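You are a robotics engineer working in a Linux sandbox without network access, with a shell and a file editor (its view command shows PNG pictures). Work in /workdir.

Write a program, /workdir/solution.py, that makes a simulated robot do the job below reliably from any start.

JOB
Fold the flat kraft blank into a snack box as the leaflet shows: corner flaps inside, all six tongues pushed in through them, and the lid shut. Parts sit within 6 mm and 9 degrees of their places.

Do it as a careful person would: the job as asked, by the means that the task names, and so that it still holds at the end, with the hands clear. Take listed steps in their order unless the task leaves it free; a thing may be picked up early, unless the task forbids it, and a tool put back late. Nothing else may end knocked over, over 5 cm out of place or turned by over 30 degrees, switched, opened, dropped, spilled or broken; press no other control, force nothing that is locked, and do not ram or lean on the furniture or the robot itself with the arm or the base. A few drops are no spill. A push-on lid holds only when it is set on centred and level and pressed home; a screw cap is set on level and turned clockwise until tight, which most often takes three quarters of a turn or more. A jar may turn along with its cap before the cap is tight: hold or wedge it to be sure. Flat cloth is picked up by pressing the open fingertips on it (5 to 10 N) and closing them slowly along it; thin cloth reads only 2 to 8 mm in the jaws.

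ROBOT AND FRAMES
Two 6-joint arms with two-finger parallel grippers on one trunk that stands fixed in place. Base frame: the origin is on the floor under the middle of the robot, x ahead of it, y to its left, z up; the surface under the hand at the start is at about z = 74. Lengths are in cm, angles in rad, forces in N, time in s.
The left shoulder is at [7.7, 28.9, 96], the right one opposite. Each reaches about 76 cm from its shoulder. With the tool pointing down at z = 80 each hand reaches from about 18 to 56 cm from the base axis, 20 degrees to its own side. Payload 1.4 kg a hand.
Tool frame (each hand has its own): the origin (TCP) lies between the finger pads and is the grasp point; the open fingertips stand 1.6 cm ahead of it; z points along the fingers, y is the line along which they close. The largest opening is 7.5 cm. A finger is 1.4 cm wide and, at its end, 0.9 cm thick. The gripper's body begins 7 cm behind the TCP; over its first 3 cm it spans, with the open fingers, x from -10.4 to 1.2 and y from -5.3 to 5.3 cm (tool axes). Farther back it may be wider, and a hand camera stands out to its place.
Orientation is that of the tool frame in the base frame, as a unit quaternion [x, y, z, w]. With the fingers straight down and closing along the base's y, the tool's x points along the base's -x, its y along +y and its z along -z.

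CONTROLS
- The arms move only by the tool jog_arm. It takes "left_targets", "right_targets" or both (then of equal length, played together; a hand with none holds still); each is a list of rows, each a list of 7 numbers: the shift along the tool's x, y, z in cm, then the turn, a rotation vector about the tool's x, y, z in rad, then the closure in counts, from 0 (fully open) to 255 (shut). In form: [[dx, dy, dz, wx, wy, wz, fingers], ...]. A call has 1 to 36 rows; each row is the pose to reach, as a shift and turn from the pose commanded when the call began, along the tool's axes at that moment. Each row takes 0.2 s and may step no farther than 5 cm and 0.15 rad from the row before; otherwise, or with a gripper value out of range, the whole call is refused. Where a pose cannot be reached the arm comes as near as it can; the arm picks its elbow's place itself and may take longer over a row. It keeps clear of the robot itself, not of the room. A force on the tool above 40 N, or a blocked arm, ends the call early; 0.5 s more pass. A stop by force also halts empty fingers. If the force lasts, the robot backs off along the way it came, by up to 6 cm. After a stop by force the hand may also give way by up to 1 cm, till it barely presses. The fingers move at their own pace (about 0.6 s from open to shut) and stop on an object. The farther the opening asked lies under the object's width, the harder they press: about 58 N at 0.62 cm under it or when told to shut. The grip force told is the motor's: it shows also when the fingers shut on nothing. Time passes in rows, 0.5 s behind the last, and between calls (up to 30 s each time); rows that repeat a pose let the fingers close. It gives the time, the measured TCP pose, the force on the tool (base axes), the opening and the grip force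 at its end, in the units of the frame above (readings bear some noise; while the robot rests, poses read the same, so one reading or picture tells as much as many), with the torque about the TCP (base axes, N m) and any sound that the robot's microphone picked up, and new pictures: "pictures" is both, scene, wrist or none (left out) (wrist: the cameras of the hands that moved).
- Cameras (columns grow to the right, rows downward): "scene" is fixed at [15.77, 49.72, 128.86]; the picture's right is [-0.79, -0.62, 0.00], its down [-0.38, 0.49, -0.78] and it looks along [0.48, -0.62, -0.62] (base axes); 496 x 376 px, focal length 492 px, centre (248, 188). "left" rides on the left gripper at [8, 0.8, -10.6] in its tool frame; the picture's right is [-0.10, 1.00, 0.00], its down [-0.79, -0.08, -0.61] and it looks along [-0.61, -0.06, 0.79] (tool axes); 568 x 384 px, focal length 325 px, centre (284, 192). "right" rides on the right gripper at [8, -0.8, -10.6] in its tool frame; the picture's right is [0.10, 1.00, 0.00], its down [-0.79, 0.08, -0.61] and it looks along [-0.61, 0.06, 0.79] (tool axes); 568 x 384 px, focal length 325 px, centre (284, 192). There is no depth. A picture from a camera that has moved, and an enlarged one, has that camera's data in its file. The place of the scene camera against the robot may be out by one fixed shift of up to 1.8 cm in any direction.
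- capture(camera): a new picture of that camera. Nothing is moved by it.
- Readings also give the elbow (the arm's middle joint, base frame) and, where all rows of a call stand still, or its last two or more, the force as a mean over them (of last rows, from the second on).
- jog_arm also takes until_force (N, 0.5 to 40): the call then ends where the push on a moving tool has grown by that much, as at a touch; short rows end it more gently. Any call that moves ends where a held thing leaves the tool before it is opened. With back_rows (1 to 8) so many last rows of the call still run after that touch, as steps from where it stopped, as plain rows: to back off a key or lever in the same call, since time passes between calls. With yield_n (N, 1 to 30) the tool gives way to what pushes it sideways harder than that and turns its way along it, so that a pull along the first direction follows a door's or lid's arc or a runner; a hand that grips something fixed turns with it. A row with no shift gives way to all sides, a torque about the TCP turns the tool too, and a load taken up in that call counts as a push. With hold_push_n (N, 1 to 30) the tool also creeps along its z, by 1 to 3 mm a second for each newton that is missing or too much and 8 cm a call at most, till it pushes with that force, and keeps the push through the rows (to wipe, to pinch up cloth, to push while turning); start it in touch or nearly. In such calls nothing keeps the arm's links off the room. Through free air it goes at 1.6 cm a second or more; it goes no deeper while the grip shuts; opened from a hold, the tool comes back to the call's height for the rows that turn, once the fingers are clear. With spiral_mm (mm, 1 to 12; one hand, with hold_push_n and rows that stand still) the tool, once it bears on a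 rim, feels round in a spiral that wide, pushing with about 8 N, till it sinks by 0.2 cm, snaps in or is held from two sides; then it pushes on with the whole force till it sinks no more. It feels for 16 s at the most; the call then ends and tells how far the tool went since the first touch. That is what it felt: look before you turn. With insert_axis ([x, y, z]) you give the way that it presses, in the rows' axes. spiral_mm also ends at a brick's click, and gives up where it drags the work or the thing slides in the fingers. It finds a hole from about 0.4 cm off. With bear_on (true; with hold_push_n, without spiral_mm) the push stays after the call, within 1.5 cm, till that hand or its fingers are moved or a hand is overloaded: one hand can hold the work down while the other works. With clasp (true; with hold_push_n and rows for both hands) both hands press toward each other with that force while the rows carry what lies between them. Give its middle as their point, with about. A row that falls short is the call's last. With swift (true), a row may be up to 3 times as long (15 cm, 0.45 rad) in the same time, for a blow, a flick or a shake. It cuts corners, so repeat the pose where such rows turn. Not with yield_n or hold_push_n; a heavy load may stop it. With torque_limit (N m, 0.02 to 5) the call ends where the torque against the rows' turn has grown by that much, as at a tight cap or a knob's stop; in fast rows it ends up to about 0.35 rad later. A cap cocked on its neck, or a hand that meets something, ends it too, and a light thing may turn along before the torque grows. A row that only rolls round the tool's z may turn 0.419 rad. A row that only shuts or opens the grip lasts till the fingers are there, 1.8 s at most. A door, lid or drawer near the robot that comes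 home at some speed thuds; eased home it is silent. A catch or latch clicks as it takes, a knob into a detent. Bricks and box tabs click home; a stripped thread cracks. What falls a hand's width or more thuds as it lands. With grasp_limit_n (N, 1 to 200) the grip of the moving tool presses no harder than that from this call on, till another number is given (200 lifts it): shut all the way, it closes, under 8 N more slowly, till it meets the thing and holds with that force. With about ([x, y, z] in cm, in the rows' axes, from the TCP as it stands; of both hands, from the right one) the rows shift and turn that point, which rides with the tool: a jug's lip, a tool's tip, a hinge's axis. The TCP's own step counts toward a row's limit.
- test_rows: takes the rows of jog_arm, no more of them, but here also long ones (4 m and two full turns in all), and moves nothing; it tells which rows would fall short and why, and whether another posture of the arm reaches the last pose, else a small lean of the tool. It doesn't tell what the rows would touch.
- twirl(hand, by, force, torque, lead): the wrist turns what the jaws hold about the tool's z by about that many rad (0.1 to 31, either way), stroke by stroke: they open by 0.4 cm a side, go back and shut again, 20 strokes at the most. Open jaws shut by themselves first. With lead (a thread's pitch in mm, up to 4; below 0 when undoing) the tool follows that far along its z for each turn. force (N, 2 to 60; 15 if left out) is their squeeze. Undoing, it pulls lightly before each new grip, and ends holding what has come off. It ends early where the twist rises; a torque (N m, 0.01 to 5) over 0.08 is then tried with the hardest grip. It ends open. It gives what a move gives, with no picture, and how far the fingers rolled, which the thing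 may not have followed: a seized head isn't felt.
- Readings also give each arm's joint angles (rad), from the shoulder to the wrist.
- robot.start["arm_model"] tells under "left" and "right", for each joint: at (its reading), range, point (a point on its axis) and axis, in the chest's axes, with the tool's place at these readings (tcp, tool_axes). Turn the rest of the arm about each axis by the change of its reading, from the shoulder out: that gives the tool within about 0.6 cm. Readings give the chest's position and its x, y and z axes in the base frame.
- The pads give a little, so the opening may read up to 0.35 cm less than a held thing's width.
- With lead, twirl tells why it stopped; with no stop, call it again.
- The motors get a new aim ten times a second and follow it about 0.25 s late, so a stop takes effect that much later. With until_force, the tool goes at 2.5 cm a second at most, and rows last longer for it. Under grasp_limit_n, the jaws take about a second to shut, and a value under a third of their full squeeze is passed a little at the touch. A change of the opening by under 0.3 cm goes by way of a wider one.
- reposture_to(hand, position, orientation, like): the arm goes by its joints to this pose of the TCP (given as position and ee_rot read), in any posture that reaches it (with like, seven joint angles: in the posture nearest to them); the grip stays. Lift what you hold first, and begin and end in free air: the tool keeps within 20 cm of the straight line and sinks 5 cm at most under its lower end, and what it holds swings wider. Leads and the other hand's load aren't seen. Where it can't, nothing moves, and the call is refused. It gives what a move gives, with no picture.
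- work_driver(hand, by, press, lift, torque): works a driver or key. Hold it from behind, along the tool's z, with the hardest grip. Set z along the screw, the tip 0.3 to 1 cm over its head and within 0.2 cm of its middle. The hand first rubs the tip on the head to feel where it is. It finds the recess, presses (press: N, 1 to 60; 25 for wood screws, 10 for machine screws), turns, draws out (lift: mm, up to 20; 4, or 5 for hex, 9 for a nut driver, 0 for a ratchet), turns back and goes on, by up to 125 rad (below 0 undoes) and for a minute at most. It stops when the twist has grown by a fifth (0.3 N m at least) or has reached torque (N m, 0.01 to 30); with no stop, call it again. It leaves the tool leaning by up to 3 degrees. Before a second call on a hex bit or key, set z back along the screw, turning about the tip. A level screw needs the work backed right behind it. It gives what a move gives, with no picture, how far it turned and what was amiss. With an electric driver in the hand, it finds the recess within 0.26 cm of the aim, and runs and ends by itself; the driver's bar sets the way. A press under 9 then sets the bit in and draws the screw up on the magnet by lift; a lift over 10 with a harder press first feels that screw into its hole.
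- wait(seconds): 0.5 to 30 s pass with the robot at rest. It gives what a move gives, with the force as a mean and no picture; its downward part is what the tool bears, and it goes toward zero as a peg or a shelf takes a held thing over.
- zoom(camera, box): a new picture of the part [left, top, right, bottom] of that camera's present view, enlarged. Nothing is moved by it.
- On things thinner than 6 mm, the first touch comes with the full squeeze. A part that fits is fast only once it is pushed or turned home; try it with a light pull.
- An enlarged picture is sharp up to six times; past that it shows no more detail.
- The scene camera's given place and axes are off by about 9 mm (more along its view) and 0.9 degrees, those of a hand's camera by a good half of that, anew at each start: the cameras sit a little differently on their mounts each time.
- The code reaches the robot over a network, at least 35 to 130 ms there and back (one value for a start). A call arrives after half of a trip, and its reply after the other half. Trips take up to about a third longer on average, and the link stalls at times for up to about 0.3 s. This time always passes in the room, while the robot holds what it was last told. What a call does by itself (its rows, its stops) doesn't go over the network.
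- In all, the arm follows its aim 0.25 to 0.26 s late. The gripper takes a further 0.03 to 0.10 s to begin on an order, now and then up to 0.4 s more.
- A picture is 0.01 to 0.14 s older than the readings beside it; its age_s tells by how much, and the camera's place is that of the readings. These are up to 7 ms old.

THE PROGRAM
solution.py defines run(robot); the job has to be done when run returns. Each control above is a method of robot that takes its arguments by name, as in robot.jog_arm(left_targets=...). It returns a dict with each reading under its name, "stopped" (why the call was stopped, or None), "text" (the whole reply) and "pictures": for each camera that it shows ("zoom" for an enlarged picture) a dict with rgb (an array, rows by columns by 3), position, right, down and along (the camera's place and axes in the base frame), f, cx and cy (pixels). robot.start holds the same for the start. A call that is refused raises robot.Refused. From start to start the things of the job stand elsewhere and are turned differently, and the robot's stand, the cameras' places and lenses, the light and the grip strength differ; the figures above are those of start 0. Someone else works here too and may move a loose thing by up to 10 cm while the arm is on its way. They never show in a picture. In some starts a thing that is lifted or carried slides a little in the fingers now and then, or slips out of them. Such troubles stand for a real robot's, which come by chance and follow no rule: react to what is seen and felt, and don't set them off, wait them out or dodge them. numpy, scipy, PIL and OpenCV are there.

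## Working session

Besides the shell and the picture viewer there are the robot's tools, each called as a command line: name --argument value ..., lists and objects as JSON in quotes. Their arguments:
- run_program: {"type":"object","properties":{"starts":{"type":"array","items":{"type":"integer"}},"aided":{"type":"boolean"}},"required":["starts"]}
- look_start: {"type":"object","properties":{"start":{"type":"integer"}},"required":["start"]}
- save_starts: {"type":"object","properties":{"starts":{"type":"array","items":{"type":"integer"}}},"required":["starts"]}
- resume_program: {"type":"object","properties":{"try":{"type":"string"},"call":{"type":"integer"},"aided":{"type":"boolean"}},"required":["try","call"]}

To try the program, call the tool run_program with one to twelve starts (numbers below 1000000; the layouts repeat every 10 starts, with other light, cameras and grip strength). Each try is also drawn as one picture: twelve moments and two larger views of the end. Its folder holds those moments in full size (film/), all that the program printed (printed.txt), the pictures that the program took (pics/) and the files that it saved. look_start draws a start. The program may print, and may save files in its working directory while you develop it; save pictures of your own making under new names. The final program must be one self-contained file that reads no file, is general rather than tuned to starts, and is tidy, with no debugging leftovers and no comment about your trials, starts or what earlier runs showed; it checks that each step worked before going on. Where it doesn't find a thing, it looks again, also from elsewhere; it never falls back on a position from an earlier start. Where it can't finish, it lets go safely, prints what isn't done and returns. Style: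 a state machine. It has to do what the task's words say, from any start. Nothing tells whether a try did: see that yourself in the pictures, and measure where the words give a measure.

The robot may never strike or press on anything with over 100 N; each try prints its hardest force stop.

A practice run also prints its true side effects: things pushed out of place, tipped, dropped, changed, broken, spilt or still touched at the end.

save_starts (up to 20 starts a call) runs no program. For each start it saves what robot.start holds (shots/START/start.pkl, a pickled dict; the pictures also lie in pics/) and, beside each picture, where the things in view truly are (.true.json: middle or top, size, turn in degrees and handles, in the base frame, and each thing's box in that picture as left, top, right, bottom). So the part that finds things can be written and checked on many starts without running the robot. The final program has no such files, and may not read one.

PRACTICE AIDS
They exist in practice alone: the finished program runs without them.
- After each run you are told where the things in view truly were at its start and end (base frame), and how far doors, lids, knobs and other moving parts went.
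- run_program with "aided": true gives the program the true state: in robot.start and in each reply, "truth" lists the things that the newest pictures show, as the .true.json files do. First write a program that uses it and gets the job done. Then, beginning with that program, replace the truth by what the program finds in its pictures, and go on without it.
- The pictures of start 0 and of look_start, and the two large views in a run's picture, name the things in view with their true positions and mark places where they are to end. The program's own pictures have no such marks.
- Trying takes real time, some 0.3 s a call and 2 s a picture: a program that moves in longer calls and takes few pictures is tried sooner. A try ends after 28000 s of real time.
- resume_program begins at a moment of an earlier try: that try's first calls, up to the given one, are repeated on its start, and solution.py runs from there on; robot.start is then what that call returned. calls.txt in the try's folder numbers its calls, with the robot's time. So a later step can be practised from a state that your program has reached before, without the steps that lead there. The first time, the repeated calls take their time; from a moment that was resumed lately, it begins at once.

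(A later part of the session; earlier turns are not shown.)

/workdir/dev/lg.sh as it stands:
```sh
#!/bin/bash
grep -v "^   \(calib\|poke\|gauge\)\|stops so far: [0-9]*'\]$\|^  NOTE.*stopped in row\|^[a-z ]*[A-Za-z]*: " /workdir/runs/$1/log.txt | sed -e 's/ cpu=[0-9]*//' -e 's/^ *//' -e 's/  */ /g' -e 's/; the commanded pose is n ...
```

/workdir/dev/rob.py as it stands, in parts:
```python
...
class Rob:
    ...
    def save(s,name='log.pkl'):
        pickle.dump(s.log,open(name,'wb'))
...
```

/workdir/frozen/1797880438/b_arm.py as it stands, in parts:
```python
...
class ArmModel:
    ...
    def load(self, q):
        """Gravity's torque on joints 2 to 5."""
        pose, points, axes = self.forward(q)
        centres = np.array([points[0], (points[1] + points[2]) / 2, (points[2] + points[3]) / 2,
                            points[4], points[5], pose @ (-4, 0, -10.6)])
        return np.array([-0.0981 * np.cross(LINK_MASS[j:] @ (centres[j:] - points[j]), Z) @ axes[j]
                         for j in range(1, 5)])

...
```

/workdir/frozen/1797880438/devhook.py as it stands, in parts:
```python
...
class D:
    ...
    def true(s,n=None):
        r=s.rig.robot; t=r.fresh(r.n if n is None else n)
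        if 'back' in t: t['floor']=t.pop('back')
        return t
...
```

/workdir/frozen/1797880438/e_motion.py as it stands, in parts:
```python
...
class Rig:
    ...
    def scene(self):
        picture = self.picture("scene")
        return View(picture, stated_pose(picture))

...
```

```bash
cd /workdir; dev/lg.sh 073_start29 | sed -n '/^79 /,/^181/p;/^266/,/^301/p;/^882/,$p' | cut -c1-700; echo; dev/lg.sh 073_start28 | sed -n '/^538/,/^743/p' | cut -c1-800
```

```text
79 place t=105; drag right wallL 13 -7.5; NOTE 89 None ['right hand out of reach, approached as far as the arm can: row 9 (row 9: the arm would meet the other arm; short by 0.4 cm and 0.0 rad)']; TROUBLE 89 time_s: 143.8 left_position: [48.84, -0.6, 75.51] left_ee_rot: [0.585, 0.788, -0.121, 0.149] left_force: [2.4, -0.2, 8.8] left_moment: [0.0, 0.03, 0.01] left_opening: 0.0 left_grip < place drag follow move pla; left_position: [48.84, -0.6, 75.51]; left_ee_rot: [0.585, 0.788, -0.121, 0.149]; left_force: [2.4, -0.2, 8.8]; left_moment: [0.0, 0.03, 0.01]; left_opening: 0.0; left_gripper_force: 38.2; left_joint angles: [0.59, 1.082, 0.0, 1.084, 0.682, 1.316, -0.649]; left_elbow: [27.15, 16.08,
97 look_again t=122; SEEN 105 t=131 (1466, 1507) [46. -4.2] -21.4; 
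105 place t=131; drag right wallL 13 -7.5; NOTE 109 None ['left hand out of reach, approached as far as the arm can: row 5 (row 5: the arm would meet the other arm; short by 0.4 cm and 0.0 rad)']; TROUBLE 109 time_s: 184.5 left_position: [49.39, -0.78, 76.12] left_ee_rot: [0.768, 0.61, -0.076, 0.179] left_force: [-6.4, 6.0, 2.0] left_moment: [0.01, 0.03, -0.05] left_opening: 0.01 left_g < place drag pin follow mov; left_position: [49.39, -0.78, 76.12]; left_ee_rot: [0.768, 0.61, -0.076, 0.179]; left_force: [-6.4, 6.0, 2.0]; left_moment: [0.01, 0.03, -0.05]; left_opening: 0.01; left_gripper_force: 39.2; left_joint angles: [0.614, 1.009, 0.0, 1.211, 0.613, 1.325, -1.147]; left_elbow: [25.76, 1
115 look_again t=143; NOTE 116 None ['left hand out of reach, approached as far as the arm can: row 11 (row 11: the arm would meet the other arm; short by 0.3 cm and 0.017 rad)']; TROUBLE 116 time_s: 194.0 left_position: [35.24, 22.8, 93.3] left_ee_rot: [0.239, 0.963, -0.031, 0.121] left_force: [6.5, -1.9, 0.9] left_moment: [-0.06, -0.06, -0.05] left_opening: 0.0 left_g < look_again survey park go; left_position: [35.24, 22.8, 93.3]; left_ee_rot: [0.239, 0.963, -0.031, 0.121]; left_force: [6.5, -1.9, 0.9]; left_moment: [-0.06, -0.06, -0.05]; left_opening: 0.0; left_gripper_force: 38.7; left_joint angles: [0.243, 0.066, 0.0, 1.93, 0.904, 1.51, -0.237]; left_elbow: [9.45, 29.25, 122.25]; left 
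120 look_again t=147; SEEN 133 t=195 (1316, 1361) [46.2 -4.1] -21.2; 
133 place t=195; drag right wallL 13 -7.5; SEEN 157 t=230 (1667, 1706) [49.2 4.5] 52.5; 
157 place t=230; drag right wallL 19 -10.6; SEEN 181 t=264 (1806, 1847) [48.8 5. ] 90.3; 
181 set_corner_flap frontflapL t=264; edge 3 -0.02 -0.06; begun 0.03 0.29; risen -1.33 1.53; SEEN 209 t=302 (1421, 1458) [48.9 5. ] 90.6 front=5; 
266 set_corner_flap backflapL t=374; edge 3 -2.34 0.51; edge 4 0.11 -0.04; begun 0.07 0.19; risen -0.02 0.37; SEEN 301 t=414 (1413, 1452) [48.6 5. ] 90.5 backflapL=5; 
301 set_corner_flap backflapL t=414; edge 3 0.15 -0.05; begun -0.03 0.21; risen 1.11 0.24; SEEN 329 t=450 (1412, 1446) [48.6 5. ] 90.5; 
882 set_skirt skirtR t=1048; edge 3 0.24 -0.08; begun -0.09 -0.24; risen 1.03 0.04; SEEN 910 t=1084 (1224, 1523) [62.9 4.4] 88.3 frontflapL=84(89) skirtR=87; 
910 set_skirt skirtL t=1084; edge 3 0.21 -0.0; begun -0.39 0.62; risen 0.83 0.53; SEEN 938 t=1122 (1248, 1517) [63.1 4.7] 89.4 frontflapL=83(89); 
938 set_skirt skirtL t=1122; edge 0 -1.22 1.28; risen -1.21 1.4; SEEN 966 t=1161 (1239, 1509) [63.1 4.7] 89.4 frontflapL=83(89) skirtL=86; 
966 set_lid_flap lidflapR t=1161; edge 3 0.98 0.01; begun -1.02 0.33; edge 4 1.0 0.0; begun -1.13 0.34; edge 5 0.89 -0.04; begun -0.63 0.1; risen -0.93 0.51; SEEN 1010 t=1214 (1207, 1494) [63. 4.7] 89.9 lip=6 frontflapL=83(89) lidflapR=1; 
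1010 set_lid_flap lidflapR t=1214; edge 3 0.21 -0.04; begun -0.08 0.0; risen -1.02 0.52; SEEN 1038 t=1253 (1222, 1489) [63. 4.7] 90.0 frontflapL=84(89) lidflapR=4; 
1038 set_lid_flap lidflapR t=1253; edge 3 0.44 -0.04; begun -0.19 0.13; risen 1.19 0.18; SEEN 1065 t=1294 (1187, 1489) [63. 4.7] 89.8 frontflapL=84(89) lidflapR=96; 
1065 set_lid_flap lidflapL t=1294; edge 3 0.24 -0.04; begun -0.1 0.23; risen 1.26 0.36; SEEN 1093 t=1338 (1167, 1460) [63. 5.] 90.3 frontflapL=83(89) lidflapL=96 backtongueL=65(67); 
1093 push_lid_tongue lidtongueR t=1338; taken lip=18.1 lidflapL=96.7 lidflapR=95.0 skirtL=86.2 skirtR=84.8 box=[58.9, 6.6] 93 t83 ; sight (510, 733) [-0.95 -0.21 -0.04] 86.5; TROUBLE 1113 the card is not where it was < push_lid_tongue poke sight; 
1119 look_again t=1366; SEEN 1127 t=1380 (1040, 1249) [64.1 6.2] 92.5 lip=8 frontflapL=82(89) backflapL=143(89) backtongueL=65(67) backflapR=102(99) skirtR=88(85) backtongueR=60(58); 
1127 push_lid_tongue lidtongueR t=1380; taken lip=17.6 lidflapL=96.5 lidflapR=94.7 skirtL=86.0 skirtR=84.3 box=[59.8, 7.7] 95 t85 ; sight (507, 727) [-0.67 -0.39 -0.14] 85.7; TROUBLE 1146 the card is not where it was < push_lid_tongue poke sight; 
1152 look_again t=1409; SEEN 1161 t=1418 (1076, 1255) [65.1 7.7] 94.7 lip=8? frontflapL=82(89) backflapL=138(89) backtongueL=65(67) backflapR=98(95) skirtR=89(86) backtongueR=60(58); 
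1161 slide_out t=1418; clasp floor=88.2 front=88.1 wallL=86.5 wallR=88.8 frontflapL=89.4 frontflapR=102.1 backflapL=89.1 backflapR=94.8 box=[59.6, 8.1] 96 t88 ; squeezed floor=88.3 front=88.1 wallL=86.6 wallR=88.9 frontflapL=89.4 frontflapR=102.3 backflapL=89.1 backflapR=89.2 box=[59.5, 8.3] 96 t88 ; SEEN 1180 t=1448 (1151, 1448) [62.9 4.9] 91.3 wallL=87 frontflapL=82(89) backflapL=134(89) backtongueL=65(67) backflapR=94(89) backtongueR=60(58); 
1180 push_lid_tongue lidtongueR t=1448; taken lip=16.9 lidflapL=95.1 lidflapR=94.2 skirtL=85.8 skirtR=84.9 box=[58.8, 6.5] 94 t83 ; sight (515, 727) [-0.85 -0.34 -0.13] 85.1; SEEN 1225 t=1500 (1220, 1526) [64. 6.3] 94.0 lip=4 frontflapL=83(89) backflapL=139? lidflapL=86(83) backtongueL=65(67) backflapR=93(89) fronttongueR=62(59) lidtongueR=-0(2); 
1225 set_lid_flap lidflapL t=1500; edge 0 -1.42 1.08; risen -1.32 1.37; TROUBLE 1240 a call was refused: row 2 steps farther than a row can; nothing moved < set_lid_flap set_upright fold follow move play call; 
1248 look_again t=1531; SEEN 1256 t=1544 (800, 1064) [62.9 3.2] 91.2 floor=91 front=92(89) lip=5 frontflapL=86(89) backflapL=138(89) lidflapL=103? backtongueL=65(67) frontflapR=103(90) backflapR=93(89) skirtR=73(69) lidflapR=53(49); 
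1256 set_skirt skirtR t=1544; edge 0 2.69 -1.83; risen 2.62 -1.38; TROUBLE 1267 stopped in row 9 (left hand): the force on the tool passed its limit at 43 N (the readings are from after the stop) < set_skirt set_upright fold follow move play; NOTE 1268 None ['stops so far: 1, the hardest at 43 N']; NOTE 1269 None ['stops so far: 1, the hardest at 43 N']; NOTE 1270 None ['stops so far: 1, the hardest at 43 N']; NOTE 1271 None ['stops so far: 1, the hardest at 43 N']; 
1271 look_again t=1563; NOTE 1272 None ['stops so far: 1, the hardest at 43 N']; NOTE 1273 None ['stops so far: 1, the hardest at 43 N']; NOTE 1274 None ['stops so far: 1, the hardest at 43 N']; NOTE 1275 None ['stops so far: 1, the hardest at 43 N']; NOTE 1276 None ['stops so far: 1, the hardest at 43 N']; NOTE 1278 None ['stops so far: 1, the hardest at 43 N']; NOTE 1279 None ['stops so far: 1, the hardest at 43 N']; SEEN 1280 t=1571 (920, 1081) [63.4 3.5] 91.2 front=88 frontflapL=84(89) backflapL=83(89) skirtL=90(84) lidflapL=105? backtongueL=65(67) frontflapR=100(90) backflapR=92(89) skirtR=68 lidflapR=49; 
1280 set_skirt skirtR t=1571; NOTE 1281 None ['stops so far: 1, the hardest at 43 N']; NOTE 1282 None ['stops so far: 1, the hardest at 43 N']; NOTE 1283 None ['stops so far: 1, the hardest at 43 N']; NOTE 1284 None ['stops so far: 1, the hardest at 43 N']; NOTE 1285 None ['stops so far: 1, the hardest at 43 N']; NOTE 1286 None ['stops so far: 1, the hardest at 43 N']; NOTE 1287 None ['stops so far: 1, the hardest at 43 N']; NOTE 1288 None ['stops so far: 1, the hardest at 43 N']; NOTE 1289 None ['stops so far: 1, the hardest at 43 N']; edge 0 -1.83 0.29; NOTE 1290 None ['stops so far: 1, the hardest at 43 N']; risen -1.78 0.64; NOTE 1291 None ['stops so far: 1, the hardest at 43 N']; NOTE 1
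1307 set_skirt skirtR t=1609; NOTE 1308 None ['stops so far: 1, the hardest at 43 N']; NOTE 1309 None ['stops so far: 1, the hardest at 43 N']; NOTE 1310 None ['stops so far: 1, the hardest at 43 N']; NOTE 1311 None ['stops so far: 1, the hardest at 43 N']; NOTE 1312 None ['stops so far: 1, the hardest at 43 N']; NOTE 1313 None ['stops so far: 1, the hardest at 43 N']; NOTE 1314 None ['stops so far: 1, the hardest at 43 N']; NOTE 1315 None ['stops so far: 1, the hardest at 43 N']; NOTE 1316 None ['stops so far: 1, the hardest at 43 N']; NOTE 1317 None ['stops so far: 1, the hardest at 43 N']; NOTE 1318 None ['stops so far: 1, the hardest at 43 N']; NOTE 1319 None ['stops so far: 1, the harde
1329 set_lid_flap lidflapR t=1643; NOTE 1330 None ['stops so far: 1, the hardest at 43 N']; NOTE 1331 None ['stops so far: 1, the hardest at 43 N']; NOTE 1332 None ['stops so far: 1, the hardest at 43 N']; NOTE 1333 None ['stops so far: 1, the hardest at 43 N']; NOTE 1334 None ['stops so far: 1, the hardest at 43 N']; NOTE 1335 None ['stops so far: 1, the hardest at 43 N']; NOTE 1336 None ['stops so far: 1, the hardest at 43 N']; NOTE 1337 None ['stops so far: 1, the hardest at 43 N']; NOTE 1338 None ['stops so far: 1, the hardest at 43 N']; edge 0 -2.07 0.37; NOTE 1339 None ['stops so far: 1, the hardest at 43 N']; risen -1.92 0.41; NOTE 1340 None ['stops so far: 1, the hardest at 43 N']; N
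1356 set_skirt skirtR t=1682; NOTE 1357 None ['stops so far: 1, the hardest at 43 N']; NOTE 1358 None ['stops so far: 1, the hardest at 43 N']; NOTE 1359 None ['stops so far: 1, the hardest at 43 N']; NOTE 1360 None ['stops so far: 1, the hardest at 43 N']; NOTE 1361 None ['stops so far: 1, the hardest at 43 N']; NOTE 1362 None ['stops so far: 1, the hardest at 43 N']; NOTE 1363 None ['stops so far: 1, the hardest at 43 N']; NOTE 1364 None ['stops so far: 1, the hardest at 43 N']; NOTE 1365 None ['stops so far: 1, the hardest at 43 N']; NOTE 1366 None ['stops so far: 1, the hardest at 43 N']; NOTE 1367 None ['stops so far: 1, the hardest at 43 N']; NOTE 1368 None ['stops so far: 1, the harde
1377 set_lid_flap lidflapL t=1714; NOTE 1378 None ['stops so far: 1, the hardest at 43 N']; NOTE 1379 None ['stops so far: 1, the hardest at 43 N']; NOTE 1380 None ['stops so far: 1, the hardest at 43 N']; NOTE 1381 None ['stops so far: 1, the hardest at 43 N']; NOTE 1382 None ['stops so far: 1, the hardest at 43 N']; NOTE 1383 None ['stops so far: 1, the hardest at 43 N']; NOTE 1384 None ['stops so far: 1, the hardest at 43 N']; NOTE 1385 None ['stops so far: 1, the hardest at 43 N']; NOTE 1386 None ['stops so far: 1, the hardest at 43 N']; NOTE 1387 None ['stops so far: 1, the hardest at 43 N']; NOTE 1388 None ['stops so far: 1, the hardest at 43 N']; NOTE 1389 None ['stops so far: 1, the 
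1398 set_lid_flap lidflapR t=1745; NOTE 1399 None ['stops so far: 1, the hardest at 43 N']; NOTE 1400 None ['stops so far: 1, the hardest at 43 N']; NOTE 1401 None ['stops so far: 1, the hardest at 43 N']; NOTE 1402 None ['stops so far: 1, the hardest at 43 N']; NOTE 1403 None ['stops so far: 1, the hardest at 43 N']; NOTE 1404 None ['stops so far: 1, the hardest at 43 N']; NOTE 1405 None ['stops so far: 1, the hardest at 43 N']; NOTE 1406 None ['stops so far: 1, the hardest at 43 N']; NOTE 1407 None ['stops so far: 1, the hardest at 43 N']; edge 0 -1.91 0.72; NOTE 1408 None ['stops so far: 1, the hardest at 43 N']; risen -1.66 0.62; NOTE 1409 None ['stops so far: 1, the hardest at 43 N']; N
1425 slide_out t=1779; NOTE 1426 None ['stops so far: 1, the hardest at 43 N']; NOTE 1427 None ['stops so far: 1, the hardest at 43 N']; NOTE 1428 None ['stops so far: 1, the hardest at 43 N']; NOTE 1429 None ['stops so far: 1, the hardest at 43 N']; NOTE 1430 None ['stops so far: 1, the hardest at 43 N']; clasp floor=88.1 front=88.1 wallL=86.6 wallR=88.9 frontflapL=89.4 frontflapR=89.8 backflapL=89.1 backflapR=89.3 box=[59.5, 3.7] 108 t88 ; NOTE 1432 None ['stops so far: 1, the hardest at 43 N']; squeezed floor=90.3 front=88.1 wallL=86.6 wallR=88.9 frontflapL=89.4 frontflapR=89.8 backflapL=89.2 backflapR=89.3 box=[59.4, 3.9] 113 t90 ; NOTE 1434 None ['stops so far: 1, the hardest at 43 N'];
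1444 set_skirt skirtR t=1807; NOTE 1445 None ['stops so far: 1, the hardest at 43 N']; NOTE 1446 None ['stops so far: 1, the hardest at 43 N']; NOTE 1447 None ['stops so far: 1, the hardest at 43 N']; NOTE 1448 None ['stops so far: 1, the hardest at 43 N']; NOTE 1449 None ['stops so far: 1, the hardest at 43 N']; NOTE 1450 None ['stops so far: 1, the hardest at 43 N']; NOTE 1451 None ['stops so far: 1, the hardest at 43 N']; NOTE 1452 None ['stops so far: 1, the hardest at 43 N']; NOTE 1453 None ['stops so far: 1, the hardest at 43 N']; NOTE 1454 None ['stops so far: 1, the hardest at 43 N']; NOTE 1455 None ['stops so far: 1, the hardest at 43 N']; NOTE 1456 None ['stops so far: 1, the harde
1466 set_lid_flap lidflapR t=1837; NOTE 1467 None ['stops so far: 1, the hardest at 43 N']; NOTE 1468 None ['stops so far: 1, the hardest at 43 N']; NOTE 1469 None ['stops so far: 1, the hardest at 43 N']; NOTE 1470 None ['stops so far: 1, the hardest at 43 N']; NOTE 1471 None ['stops so far: 1, the hardest at 43 N']; NOTE 1472 None ['stops so far: 1, the hardest at 43 N']; NOTE 1473 None ['stops so far: 1, the hardest at 43 N']; NOTE 1474 None ['stops so far: 1, the hardest at 43 N']; NOTE 1475 None ['stops so far: 1, the hardest at 43 N']; NOTE 1476 None ['stops so far: 1, the hardest at 43 N']; NOTE 1477 None ['stops so far: 1, the hardest at 43 N']; NOTE 1478 None ['stops so far: 1, the 
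1488 set_lid_flap lidflapL t=1871; NOTE 1489 None ['stops so far: 1, the hardest at 43 N']; NOTE 1490 None ['stops so far: 1, the hardest at 43 N']; NOTE 1491 None ['stops so far: 1, the hardest at 43 N']; NOTE 1492 None ['stops so far: 1, the hardest at 43 N']; NOTE 1493 None ['stops so far: 1, the hardest at 43 N']; NOTE 1494 None ['stops so far: 1, the hardest at 43 N']; NOTE 1495 None ['stops so far: 1, the hardest at 43 N']; NOTE 1496 None ['stops so far: 1, the hardest at 43 N']; NOTE 1497 None ['stops so far: 1, the hardest at 43 N']; edge 0 -2.56 5.0; NOTE 1498 None ['stops so far: 1, the hardest at 43 N']; risen -2.51 4.93; NOTE 1499 None ['stops so far: 1, the hardest at 43 N']; NO
1515 set_lid_flap lidflapR t=1909; NOTE 1516 None ['stops so far: 1, the hardest at 43 N']; NOTE 1517 None ['stops so far: 1, the hardest at 43 N']; NOTE 1518 None ['stops so far: 1, the hardest at 43 N']; NOTE 1519 None ['stops so far: 1, the hardest at 43 N']; NOTE 1520 None ['stops so far: 1, the hardest at 43 N']; NOTE 1521 None ['stops so far: 1, the hardest at 43 N']; NOTE 1522 None ['stops so far: 1, the hardest at 43 N']; NOTE 1523 None ['stops so far: 1, the hardest at 43 N']; NOTE 1524 None ['stops so far: 1, the hardest at 43 N']; edge 0 -1.72 0.37; NOTE 1525 None ['stops so far: 1, the hardest at 43 N']; risen -1.58 0.43; NOTE 1526 None ['stops so far: 1, the hardest at 43 N']; N

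538 bend_tongues wallL t=673; edge 0 0.06 0.3; risen -0.71 1.22; sight (155, 183) [-0.13 0.08 -0.01] 77.7; entered wallL=78.5 fronttongueL=-0.0 gap=2.5 off=[-0.04 0.02 -0.1 ]; gripped wallL=77.0 fronttongueL=49.2 gap=0.57 off=[ 0. 0. -0.03]; swept wallL=87.8 fronttongueL=82.5 gap=0.62 off=[-0.03 -0.29 -0.1 ]; back wallL=80.0 fronttongueL=72.0 gap=0.56 off=[ 0.18 0.08 -0.01]; opened wallL=77.4 fronttongueL=71.6 gap=2.98 off=[ 0.05 -0.04 0.02]; ruled wallL=71.7 fronttongueL=59.3 gap=2.98 off=[0.09 0.02 0.11]; sight (216, 253) [-0.48 -0.1 0.16] 72.2; entered wallL=73.3 backtongueL=1.8 gap=2.44 off=[0.06 0. 0.03]; gripped wallL=77.1 backtongueL=22.4 gap=1.0 off=[0.12 0.07 0.14]; TROUBLE 587 stopped in row 10 (right hand): the held thing left the tool < bend_tongues crease follow move play; 
593 look_again t=734; SEEN 601 t=743 (1533, 1767) [48.9 5. ] 83.5 wallL=79 frontflapL=90? backtongueL=0(108); 
601 bend_tongues wallL t=743; sight (234, 285) [-0.2 -0.22 -0.02] 78.8; entered wallL=78.3 backtongueL=105.9 gap=2.5 off=[ 0.04 -0.04 0.02]; gripped wallL=74.8 backtongueL=71.0 gap=0.65 off=[ 0.18 -0.08 -0.02]; swept wallL=80.4 backtongueL=83.1 gap=0.57 off=[ 0.3 -0.35 0.06]; back wallL=70.9 backtongueL=70.6 gap=0.49 off=[0.21 0.05 0.01]; opened wallL=70.0 backtongueL=76.6 gap=2.95 off=[-0.09 0.06 -0.02]; ruled wallL=68.7 backtongueL=39.7 gap=2.95 off=[-0.07 0.05 0.04]; SEEN 636 t=786 (1012, 1116) [49.1 6.2] 84.6 lid=-5 wallL=69 backtongueL=65(60); GAUGE backtongueL 64.5 59.6; 
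638 lean_wall wallL t=788; SEEN 659 t=815 (1045, 1159) [49. 6.2] 84.1 backtongueL=64(60) wallR=63(66) backflapR=90(86); 
659 roll_up t=815; edge 0 0.72 4.8; risen 0.07 4.06; unpinned floor=0.1 front=? wallL=61.3 wallR=65.7 box=[49.5, 5.8] 84 t1 ; door floor=0.1 front=? wallL=61.3 frontflapL=? backflapL=85.7 box=[49.5, 5.8] 84 t1 ; SEEN 701 t=859 (1462, 1609) [49. 6.3] 84.2 floor=0 front=8? wallL=62 backtongueL=64(60) wallR=66 frontflapR=88? backflapR=87; 
701 roll_up t=859; edge 0 0.34 4.3; risen -0.0 3.88; unpinned floor=0.2 front=? wallL=61.5 wallR=65.8 box=[49.4, 5.8] 84 t1 ; door floor=0.2 front=? wallL=61.5 frontflapL=88.0 backflapL=85.7 box=[49.4, 5.8] 84 t1 ; SEEN 743 t=902 (1455, 1592) [48.9 6.3] 84.3 floor=1 front=7? wallL=62 backtongueL=64(60); 
743 roll_up t=902; edge 0 0.37 4.3; risen -0.01 3.94; unpinned floor=0.0 front=? wallL=61.6 wallR=65.9 box=[49.3, 5.9] 84 t1 ; door floor=0.0 front=? wallL=61.6 frontflapL=? backflapL=85.7 box=[49.3, 5.9] 84 t1 ; SEEN 785 t=948 (1455, 1603) [48.8 6.4] 84.3 floor=0 front=7? wallL=62 backtongueL=64(60); 
```

```bash
cd /workdir; grep -h "squeezed\|door \|clasp " runs/0[4-7]*/log.txt runs/0[4-6]*/printed.txt 2>/dev/null | grep -v "^$" | cut -c1-170 | head -40; sed -n 1,60p dev/exp_latch.py | cut -c1-200
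```

```text
   door floor=90.6 front=91.1 wallL=81.6 frontflapL=89.5 backflapL=89.0 box=[42.9, 9.4] 91 t91 
   door floor=90.6 front=91.1 wallR=81.8 frontflapR=89.9 backflapR=89.0 box=[43.0, 9.4] 91 t91 
   clasp floor=89.5 front=88.0 wallL=82.1 wallR=86.8 frontflapL=89.2 frontflapR=99.1 backflapL=88.9 backflapR=89.2 box=[43.5, 9.6] 90 t90 
   squeezed floor=88.2 front=88.9 wallL=90.5 wallR=90.5 frontflapL=104.6 frontflapR=94.6 backflapL=93.1 backflapR=92.7 box=[43.3, 9.6] 91 t88 
   door floor=73.2 front=91.1 wallL=82.0 frontflapL=89.8 backflapL=103.6 box=[48.7, 5.6] 90 t73 
   door floor=73.6 front=91.1 wallR=82.2 frontflapR=89.5 backflapR=104.4 box=[43.3, -2.6] 91 t74 
   door floor=90.9 front=91.1 wallL=82.1 frontflapL=89.5 backflapL=89.1 box=[42.5, -1.6] 91 t91 
   door floor=91.2 front=91.1 wallR=81.9 frontflapR=89.5 backflapR=89.1  
   clasp floor=88.3 front=87.9 wallL=84.2 wallR=82.8 frontflapL=93.2 frontflapR=90.9 backflapL=88.9 backflapR=88.8  
   squeezed floor=88.2 front=88.7 wallL=90.5 wallR=89.4 frontflapL=105.3 frontflapR=89.6 backflapL=93.3 backflapR=89.3  
   door floor=0.1 front=? wallL=61.3 frontflapL=? backflapL=85.7 box=[49.5, 5.8] 84 t1 
   door floor=0.2 front=? wallL=61.5 frontflapL=88.0 backflapL=85.7 box=[49.4, 5.8] 84 t1 
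   door floor=0.0 front=? wallL=61.6 frontflapL=? backflapL=85.7 box=[49.3, 5.9] 84 t1 
   door floor=0.1 front=? wallL=61.7 frontflapL=? backflapL=85.6 box=[49.3, 5.9] 84 t1 
   door floor=0.1 front=? wallL=61.8 frontflapL=? backflapL=85.6 box=[49.2, 5.9] 84 t1 
   door floor=0.1 front=? wallL=61.9 frontflapL=? backflapL=85.6 box=[49.3, 5.9] 84 t1 
   door floor=0.0 front=? wallL=61.9 frontflapL=? backflapL=85.6 box=[49.2, 5.9] 84 t1 
   door floor=90.6 front=91.1 wallL=81.6 frontflapL=89.5 backflapL=89.0 box=[43.2, 5.4] 91 t91 
   door floor=90.6 front=91.1 wallR=80.3 frontflapR=89.5 backflapR=89.0 box=[43.2, 5.3] 91 t91 
   clasp floor=88.0 front=87.7 wallL=81.9 wallR=83.7 frontflapL=89.6 frontflapR=92.3 backflapL=88.8 backflapR=91.1 box=[43.7, 5.6] 91 t88 
   squeezed floor=88.5 front=88.7 wallL=86.5 wallR=90.8 frontflapL=89.4 frontflapR=105.9 backflapL=89.1 backflapR=107.0 box=[43.6, 5.8] 92 t88 
   clasp floor=88.2 front=88.1 wallL=86.5 wallR=88.8 frontflapL=89.4 frontflapR=102.1 backflapL=89.1 backflapR=94.8 box=[59.6, 8.1] 96 t88 
   squeezed floor=88.3 front=88.1 wallL=86.6 wallR=88.9 frontflapL=89.4 frontflapR=102.3 backflapL=89.1 backflapR=89.2 box=[59.5, 8.3] 96 t88 
   clasp floor=88.1 front=88.1 wallL=86.6 wallR=88.9 frontflapL=89.4 frontflapR=89.8 backflapL=89.1 backflapR=89.3 box=[59.5, 3.7] 108 t88 
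   squeezed floor=90.3 front=88.1 wallL=86.6 wallR=88.9 frontflapL=89.4 frontflapR=89.8 backflapL=89.2 backflapR=89.3 box=[59.4, 3.9] 113 t90 
   door floor=-0.0 front=? wallL=63.8 frontflapL=? backflapL=86.1 fronttongueL=59.2 backtongueL=61.0 box=[49.2, -0.2, 74.1] 90.0 t0 
   door floor=-0.0 front=? wallL=63.8 frontflapL=89.9 backflapL=86.1 fronttongueL=59.2 backtongueL=61.1 box=[49.2, -0.2, 74.1] 90.0 t0 
   door floor=90.6 front=91.1 wallL=82.5 frontflapL=89.9 backflapL=89.1 fronttongueL=? backtongueL=61.1 box=[43.4, 0.2, 79.7] 89.0 t91 
   door floor=90.6 front=91.1 wallL=82.4 frontflapL=89.9 backflapL=89.1 box=[43.6, 0.2, 79.7] 90.0 t91 
   door floor=90.6 front=91.1 wallL=82.4 frontflapL=89.9 backflapL=89.1 box=[43.6, 0.3, 79.7] 90.0 t91 
   door floor=90.6 front=91.1 wallL=82.5 frontflapL=89.9 backflapL=89.1 box=[43.6, 0.3, 79.7] 90.0 t91 
   door floor=90.6 front=91.1 wallR=82.3 frontflapR=89.5 backflapR=89.1 box=[43.8, 0.1, 79.7] 91.0 t91 
   door floor=90.6 front=91.1 wallR=82.3 frontflapR=89.5 backflapR=89.1 box=[43.8, 0.1, 79.7] 91.0 t91 
   door floor=90.6 front=91.1 wallR=82.4 frontflapR=89.5 backflapR=89.1 box=[43.8, 0.0, 79.7] 92.0 t90 
   door 0 floor=90.6 front=91.1 wallL=82.5 frontflapL=89.9 backflapL=89.1 box=[43.5, 0.3, 79.7] 90.0 t91 
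   door 0.6 floor=90.6 front=91.1 wallL=82.5 frontflapL=89.9 backflapL=89.1 box=[43.5, 0.3, 79.7] 90.0 t91 
   door 1.2 floor=90.6 front=91.1 wallL=82.6 frontflapL=89.9 backflapL=89.1 box=[43.5, 0.4, 79.7] 90.0 t91 
   door 1.8 floor=90.6 front=91.1 wallL=82.6 frontflapL=89.9 backflapL=89.1 box=[43.6, 0.4, 79.7] 89.0 t91 
   door 2.4 floor=90.4 front=91.1 wallL=82.6 frontflapL=89.9 backflapL=89.1 box=[44.2, 0.3, 79.7] 86.0 t90 
   door 0 floor=90.6 front=91.1 wallR=82.3 frontflapR=89.5 backflapR=89.1 box=[44.3, 0.0, 79.7] 86.0 t91 
import sys
sys.path.insert(0,'/workdir/dev')
from xp import *
from h_work import carry,glide,on_panel,pinch_axes,slip_under,flap_stroke,leaning
I3=np.eye(3); G=ONE_FINGER
def tipbox(w,h,size=70):
    v=View(dict(rgb=np.zeros((384,568,3),'u1'),f=325,cx=284,cy=192),h.model.camera(h.q)); return v
def run(robot):
    o=start('038_start7',286,robot); rig=o['rig']; w=o['w']; L,R=rig.hands
    c=w.card; a=c.angles['front']; up=c.folded(front=92)
    d=up.frames['front']@(-2,-10.9,0)-c.frames['front']@(-2,-10.9,0); print(d)
    rig.move(R,R.target.shifted(d),step=.2,rest=2); w.card=up
    print(w.look('front','frontflapR','wallR',cams=('right',)),R.felt())
    A=held(L,-80,15,-90); f=lower_finger(A)
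    def st(a,depth,drop=.75):
        k=w.card.folded(wallR=a); F=k.frames['wallR']; return Touch(k,F@(12.37-drop,-3.9,depth-.08),None,G,f,without=('wallR','frontflapR'))
    a0=w.card.angles['wallR']
    print(stroke_cost(w.room(L),[st(a0,-2),st(90,0),st(90,1)],A[None],lambda R:0))
    w.go(L,st(a0,-2.5).pose(A).shifted(1*Z),G); rig.settle(L)
    w.adopt(w.off); w.locate([L,R],3); shot(w)
    a0=w.card.angles['wallR']
    w.follow(L,[st(a,-.05) for a in np.linspace(a0,86,5)],A,.4,1); rig.settle(L); print(w.look('front','frontflapR','wallR','fronttongueR',cams=('left',)),L.felt()); 
    w.locate([L,R],3); snap(o,rig)
    for d in (0,.25,.5,.75,1,1.25,1.5,1.8,2.1):
        w.follow(L,[st(90,d)],A,.15,2); n=rig.robot.n
        print(d,w.look('front','frontflapR','wallR','fronttongueR',cams=('right',),update=False),L.felt(),w.card.frames['wallR'].inv()@(L.pose@(0,f*(G+.9)/2,0)))
    rig.picture('left')
    w.follow(L,[st(90,-2.5)],A,.3,2); print(w.look('front','frontflapR','wallR','fronttongueR',cams=('right','left'),update=False)); snap(o,rig)
```

```bash
cd /workdir; cat dev/re_state.py; cat dev/viz.py | head -50; python3 - <<'E'
import json,glob
f=sorted(glob.glob('shots/*/pics/*scene.true.json'))[0]
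d=json.load(open(f))
for t in (d if isinstance(d,list) else d.get('things',d)):
    if 'kraft' in t['name'] and ('tongue' in t['name'] or 'box'==t['name'][-3:] or 'left front' in t['name']): print({k:v for k,v in t.items() if k not in('box',)})
E
```

```text
"""Dry-run one state from a snapshot.  usage: re_state.py RUN N [statements]"""
import sys,os; sys.path.insert(0,'/workdir/dev'); os.makedirs('/tmp/dry',exist_ok=True); os.chdir('/tmp/dry')
from xp import *
w=pickle.load(open('/workdir/runs/%s/snap_%s.pkl'%tuple(sys.argv[1:3]),'rb')); robot=FakeRobot(); robot.bind(w.rig); w.rig.robot=robot; DEV.rig=w.rig; DEV.fake=True; DEV.shot=lambda *a:None
w.__dict__.setdefault("worked",set()); w.__dict__.setdefault("waver",0)
rig=w.rig; play=rig.play; plays=[]
def logged(tracks,*a,**k):
    plays.append({h.name:(h.goal,[q for q,_ in t]) for h,t in tracks.items()}); return play(tracks,*a,**k)
rig.play=logged
state,part=w.next_state()
exec('\n'.join(sys.argv[3:]) or 'state(part)')
if DEV.shots: sheet(DEV.shots,3)
"""Tiny painter's-algorithm renderer of the planned scene."""
from devkit import *
from g_plan import *
def boxfaces(low,high,P):
    c=np.array([[(low,high)[i][0],(low,high)[j][1],(low,high)[k][2]] for i in (0,1) for j in (0,1) for k in (0,1)],float); c=P@c
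    return [c[list(f)] for f in ((0,1,3,2),(4,5,7,6),(0,1,5,4),(2,3,7,6),(0,2,6,4),(1,3,7,5))]
def handfaces(P,gap):
    out=[]
    for s in (-1,1):
        for x0,x1,t,z0,z1 in FINGER_STEPS+((-.7,.7,.9,-1.3,0),): out+=boxfaces((x0,s*gap/2,z0),(x1,s*(gap/2+t),z1),P)
    for x0,x1,h,z0,z1 in BODY_BLOCKS: out+=boxfaces((x0,-h,z0),(x1,h,z1),P)
    return out
def render(card,hands,eye,at=None,size=(420,340),f=620,extra=()):
    at=card.pose.p+[0,0,5] if at is None else at; eye=at+np.array(eye,float)
    R=aim(at-eye,y=-Z+1e-3*X); W,H=size
    im=np.full((H,W,3),255,np.uint8); zb=np.full((H,W),1e9); ids=np.zeros((H,W),int)
    faces=[(card.corners(n),(225,200,160)) for n in PANELS]+[(card.frames[n]@np.c_[o,np.full(len(o),s)],(250,120,60)) for n,o in TONGUES.items() for s in (-.03,.03)]+[(card.frames[n]@np.c_[o,np.full(len(o),s)],(90,60,30)) for n,o in HOLES.items() for s in (-.03,.03)]
    for k,(P,g) in enumerate(hands): faces+=[(fc,[(110,140,230),(120,200,120),(200,120,200)][k%3]) for fc in handfaces(P,g)]
    faces+=list(extra)
    v,u=np.mgrid[:H,:W]; rays=np.stack([(u-W/2)/f,(v-H/2)/f,np.ones((H,W))],-1)
    for i,(c,col) in enumerate(faces):
        c=(c-eye)@R
        if c[:,2].min()<1: continue
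        n=np.cross(c[1]-c[0],c[2]-c[1]); 
        if np.linalg.norm(n)<1e-9: continue
        n=unit(n); m=np.zeros((H,W),np.uint8); cv2.fillPoly(m,[np.round((c[:,:2]/c[:,2:]*f+[W/2,H/2])*16).astype(np.int32)],1,shift=4); m=m>0
        d=(c[0]@n)/(rays[m]@n+1e-12); ok=(d<zb[m])&(d>0); idx=tuple(a[ok] for a in np.nonzero(m))
        zb[idx]=d[ok]; ids[idx]=i+1; im[idx]=np.array(col)*(.55+.45*abs(n@unit([.3,-.5,.8])))
    e=(ids!=np.roll(ids,1,0))|(ids!=np.roll(ids,1,1)); im[e]=im[e]//2
    return im
def sheet(ims,cols,name='/tmp/v.png'):
    ims=list(ims)+[np.full_like(ims[0],255)]*(-len(ims)%cols)
    save(name,np.vstack([np.hstack(ims[i:i+cols]) for i in range(0,len(ims),cols)]))
def descr(R,C=None):
    R=R if C is None else C.R.T@R
    z=R[:,2]; return 'az%.0f el%.0f x%s'%(np.degrees(np.arctan2(z[1],z[0])),np.degrees(np.arcsin(-z[2])),R[:,0].round(1))
class FakeHand:
    def __init__(s,name): s.name=name; s.model=ArmModel(1 if name=='left' else -1)
{'name': 'kraft snack box', 'centre': [52.2, -5.7, 74.0], 'size': [13.8, 11.4, 0.1], 'yaw': 25.0, 'tilt': 0, 'foot_top_z': [74.0, 74.1]}
{'name': 'kraft snack box left front tongue', 'centre': [43.4, -14.1, 75.0], 'moves': 'turns', 'axis': [0.42, -0.91, 0.0], 'pivot': [42.7, -14.4, 75.2], 'now': -0.0, 'shut_open': [65.0, 0.0]}
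{'name': 'kraft snack box left lid tongue', 'centre': [34.6, 10.1, 74.4], 'moves': 'turns', 'axis': [0.42, -0.91, 0.0], 'pivot': [34.1, 9.9, 74.5], 'now': -0.0, 'shut_open': [36.0, 0.0]}
{'name': 'kraft snack box left front corner flap', 'centre': [47.1, -17.5, 74.7], 'handles': [[45.9, -19.4, 74.9]], 'moves': 'turns', 'axis': [-0.41, 0.89, -0.21], 'pivot': [49.8, -16.5, 74.7], 'now': -0.0, 'shut_open': [90.0, 0.0]}
{'name': 'kraft snack box left back tongue', 'centre': [40.1, -7.0, 75.0], 'moves': 'turns', 'axis': [0.42, -0.91, 0.0], 'pivot': [39.4, -7.3, 75.2], 'now': -0.0, 'shut_open': [65.0, 0.0]}
{'name': 'kraft snack box right lid tongue', 'centre': [51.4, 17.9, 74.4], 'moves': 'turns', 'axis': [-0.42, 0.91, 0.0], 'pivot': [51.9, 18.1, 74.5], 'now': -0.0, 'shut_open': [36.0, 0.0]}
```

```bash
cd /workdir; ls runs/073_start29/pics | grep png | sort -n | awk -F_ '$1>1180 && $1<1330' | tr '\n' ' '; echo; ls runs/073_start26/pics | grep png | sort -n | awk -F_ '$1>900 && $1<1000' | tr '\n' ' '; cat dev/xp.py | head -60 | cut -c1-200
```

```text
1188_left.png 1191_right.png 1201_scene.png 1210_left.png 1222_left.png 1225_right.png 1231_scene.png 1233_scene.png 1241_left.png 1244_right.png 1254_scene.png 1264_left.png 1275_left.png 1286_left.png 1289_right.png 1318_left.png 1322_right.png 
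902_left.png 914_left.png 917_right.png 921_zoom.png 928_scene.png 936_right.png 947_right.png 958_left.png 961_right.png 966_zoom.png 972_scene.png 978_left.png 981_right.png 985_scene.png 988_scene.png 994_left.png 997_right.png """Experiment helpers."""
from viz import *
from i_job import *
from devhook import DEV
def collar(x,y):
    a=np.linspace(0,6.28,60); return np.array([(x+7.7*np.cos(t),y+7.7*np.sin(t),z) for t in a for z in (75.5,77.4)])
class FakeRobot:
    """Follows commands exactly; for dry runs."""
    Refused=RuntimeError
    def __init__(s): s.start={}; s.hands=None; s.fake=True
    def bind(s,rig):
        s.rig=rig; s.P={h.name:h.sent for h in rig.hands}; s.g={h.name:h.gap for h in rig.hands}; s.frames=[]; s.rows=0
    def reply(s):
        r=dict(stopped=None,text='',pictures={})
        for h in s.rig.hands:
            n=h.name; q=h.goal; P=h.model.forward(q)[0].backed(TIP)
            r.update({n+'_position':P.p,n+'_ee_rot':Rotation.from_matrix(P.R).as_quat(),n+'_joint angles':np.insert(q,2,0),n+'_opening':h.gap,n+'_force':np.zeros(3)})
        return r
    def jog_arm(s,**k):
        s.rows+=len(k.get('left_targets') or k.get('right_targets')); return s.reply()
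    def wait(s,**k): return s.reply()
    def capture(s,camera,**k):
        p=dict(rgb=np.zeros((4,4,3),'u1'),f=300,cx=2,cy=2)
        return dict(stopped=None,text='',pictures={camera:p,'zoom':p})
    zoom=capture
def start(run,n,robot):
    o=load(run,n,robot); DEV.rig=o['rig']
    if isinstance(robot,FakeRobot): robot.bind(o['rig']); DEV.fake=True
    return o
def aer(s,R):
    h=type('H',(),dict(model=type('M',(),dict(side=1))))
    R=R if s>0 else MIRROR@R@MIRROR; z=R[:,2]; az=np.degrees(np.arctan2(z[1],z[0])); el=np.degrees(np.arcsin(-z[2])); r=held(h,az,el,0).T@R
    return tuple(int(round(v)) for v in (az,el,np.degrees(np.arctan2(r[1,0],r[0,0]))))
def suf(h): return 'R' if h.model.side>0 else 'L'
def keep(w): snap(dict(rig=w.rig,card=(w.card.pose,w.card.angles),things=w.things),w.rig)
def resume(run,n,robot,cls=Job):
    o=start(run,n,robot); return cls(o['rig'],Card(*o['card']),o['things'])
def tv(rig,*names,cams=('left','right','scene')):
    r=rig.robot
    if isinstance(r.r,FakeRobot): return [0]*len(names)
    n=r.n+1
    for c in cams:
        rig.picture(c); t=DEV.true(n)
        if all(k in t for k in names): break
    return [t.get(k,'?') for k in names]
def boxat(rig):
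    b=rig.robot.box
    return '' if b is None else f"box={b[0]['centre']} {b[0]['yaw']} t{b[0]['tilt']}"
def drive(w,stop=None,limit=12,troubles=2):
    import traceback
    for _ in range(limit):
        state,arg=w.next_state()
        if state is None or state.__name__==stop: break
        print('STATE',state.__name__,arg)
        try: state(arg)
        except Trouble as e:
            print('TROUBLE',str(e)[:300]); traceback.print_exc(limit=-2,file=sys.stdout); troubles-=1
            if troubles<0 or DEV.fake: break
            for h in w.rig.hands:
                w.rig.press(h,0*Z); w.rig.grip(h,max(h.gap,ONE_FINGER)); w.withdraw(h)
```

```bash
cd /workdir; python3 - <<'E'
from PIL import Image
fs=['runs/073_start29/pics/1201_scene.png','runs/073_start29/pics/1233_scene.png','runs/073_start26/pics/'+sorted([f for f in __import__('os').listdir('runs/073_start26/pics') if f.endswith('scene.png') and 880<int(f.split('_')[0])<902])[0]]
print(fs)
W=Image.new('RGB',(1800,900))
for k,f in enumerate(fs):
    W.paste(Image.open(f).crop((60,40,360,265)).resize((600,450),Image.LANCZOS),(600*k,0))
for k,f in enumerate(['runs/073_start29/pics/1210_left.png','runs/073_start29/pics/1264_left.png','runs/073_start26/pics/902_left.png']):
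    W.paste(Image.open(f).resize((600,406)),(600*k,460))
W.save('/tmp/m.png')
E
python3 dev/re_state.py 073_start29 1093 'DEV.verbose=True; w.hold_lip("R")' ; python3 dev/re_state.py 073_start26 816 'DEV.verbose=True; w.hold_lip("R")'
```

```text
['runs/073_start29/pics/1201_scene.png', 'runs/073_start29/pics/1233_scene.png', 'runs/073_start26/pics/887_scene.png']
   choose L (-2, 45, -4) -0.2/-0.6
   choose R (-42, 41, 60) -0.0/-0.0
   choose L (-5, 45, -7) -0.2/-0.5
   choose R (-41, 41, 60) -0.1/-0.2
```

View /tmp/m.png

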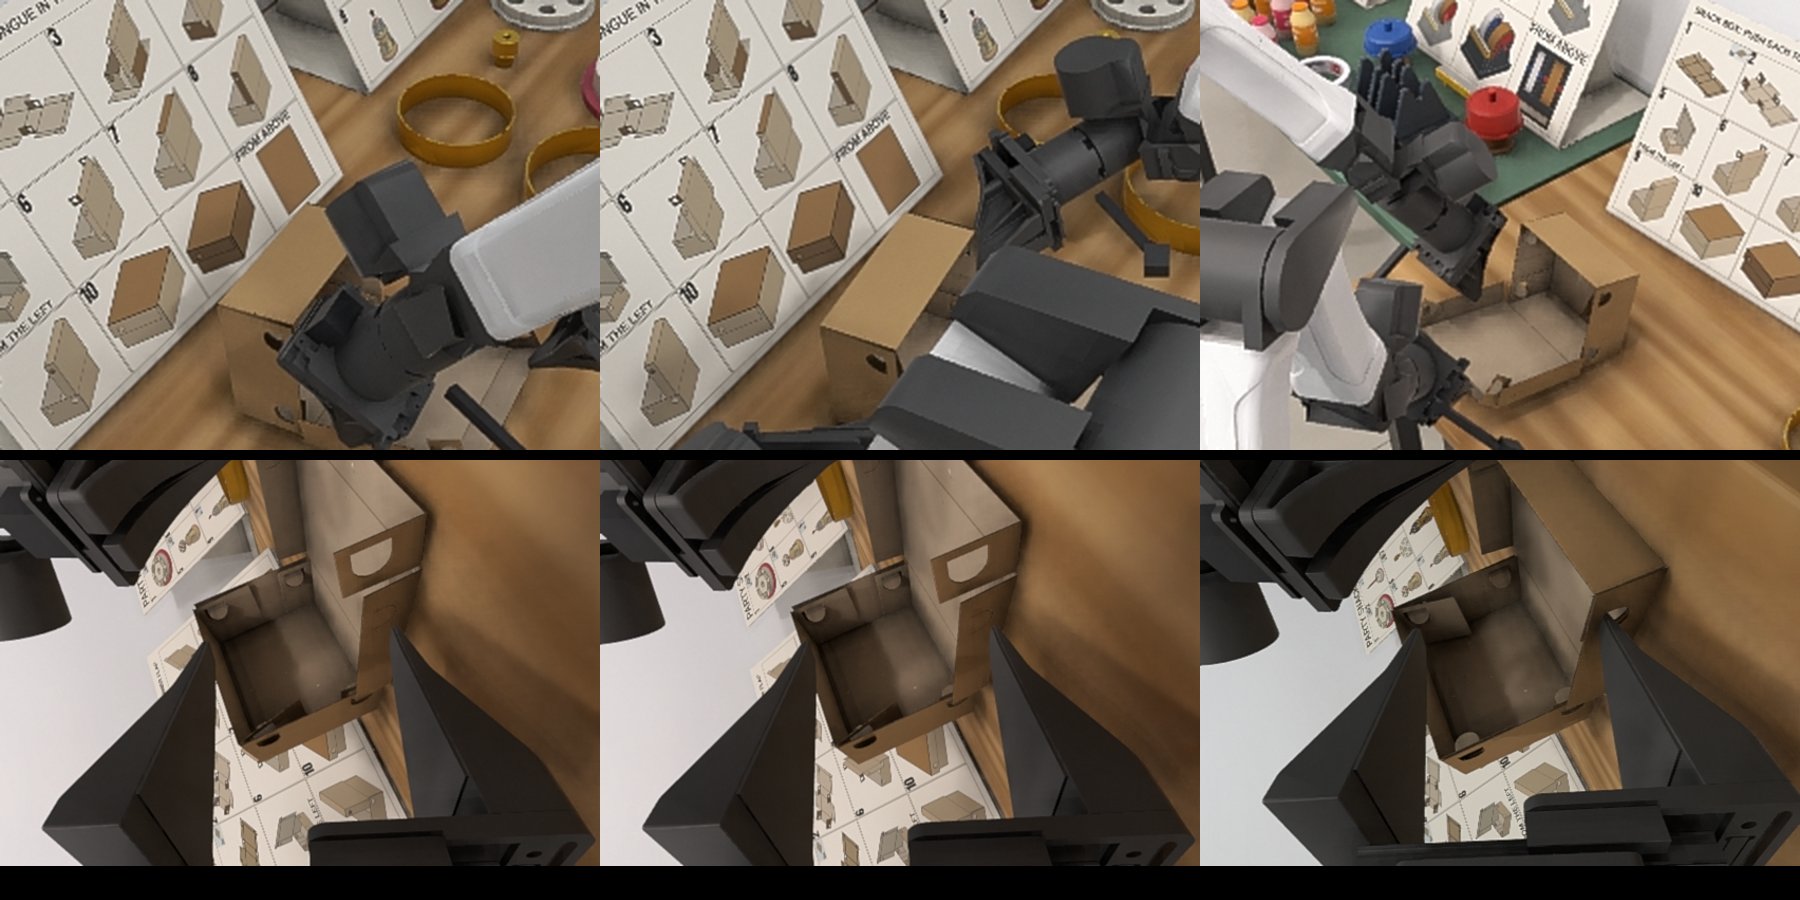

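```bash
cd /workdir; ls runs/073_start28/pics | grep scene | sort -n | tr '\n' ' '; cat runs/073_start28/printed.txt | tail -5 | cut -c1-300; grep TABLE runs/073_start2*/log.txt; python3 dev/re_state.py 073_start28 659 'DEV.verbose=True' 'w.catch=lambda h,l,f: (print(l.on_table,l.above.pose().p,l.beside.pose().p,aer(1,l.beside.pose().R),w.card.at("front",on_panel("front",0,0))), DEV.shots.append(render(w.card,[(l.beside.pose(),0),(rig.other(h).target,0)],(10,60,25))),DEV.shots.append(render(w.card,[(l.beside.pose(),0),(rig.other(h).target,0)],(-10,3,70))), sheet(DEV.shots,2), sys.exit())' 'state(part)'
```

```text
000_scene.json 000_scene.png 001_scene.json 001_scene.png 737_scene.json 737_scene.png 743_scene.json 743_scene.png 780_scene.json 780_scene.png 786_scene.json 786_scene.png 823_scene.json 823_scene.png 829_scene.json 829_scene.png 866_scene.json 866_scene.png 872_scene.json 872_scene.png 909_scene.json 909_scene.png 915_scene.json 915_scene.png 951_scene.json 951_scene.png 957_scene.json 957_scene.png 993_scene.json 993_scene.png 999_scene.json 999_scene.png 1016_scene.json 1016_scene.png runs/073_start20/log.txt:  TABLE edge 31.4 end 25.5 foot 67.4 slope -0.15 low 418 ymax -22.0
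runs/073_start21/log.txt:  TABLE edge 41.5 end 30.0 foot 77.5 slope -0.20 low 509 ymax -19.0
runs/073_start22/log.txt:  TABLE edge 41.5 end 30.599999999999998 foot 81.0 slope 0.00 low 528 ymax -17.0
runs/073_start23/log.txt:  TABLE edge 31.5 end 35.0 foot 64.5 slope 0.00 low 486 ymax -12.0
runs/073_start24/log.txt:  TABLE edge 41.0 end 25.0 foot 81.5 slope 0.00 low 488 ymax -23.0
runs/073_start25/log.txt:  TABLE edge 37.0 end 19.5 foot 70.5 slope 0.00 low 319 ymax -28.0
runs/073_start26/log.txt:  TABLE edge 36.5 end 20.5 foot 75.0 slope -0.10 low 297 ymax -28.0
runs/073_start27/log.txt:  TABLE edge 30.5 end 24.0 foot 65.9 slope 0.04 low 461 ymax -22.0
runs/073_start28/log.txt:  TABLE edge 36.0 end 30.0 foot 70.6 slope -0.20 low 525 ymax -17.0
runs/073_start29/log.txt:  TABLE edge 31.0 end 29.0 foot 67.7 slope 0.04 low 437 ymax -18.0
   pick L (-59, 65, 40) 0.7/-0.6
   choose R (-40, 35, 70) 0.6/-0.1
False [62.37  6.21 76.88] [62.37  6.21 74.38] (-59, 65, 40) [60.87  5.01 74.82]
```

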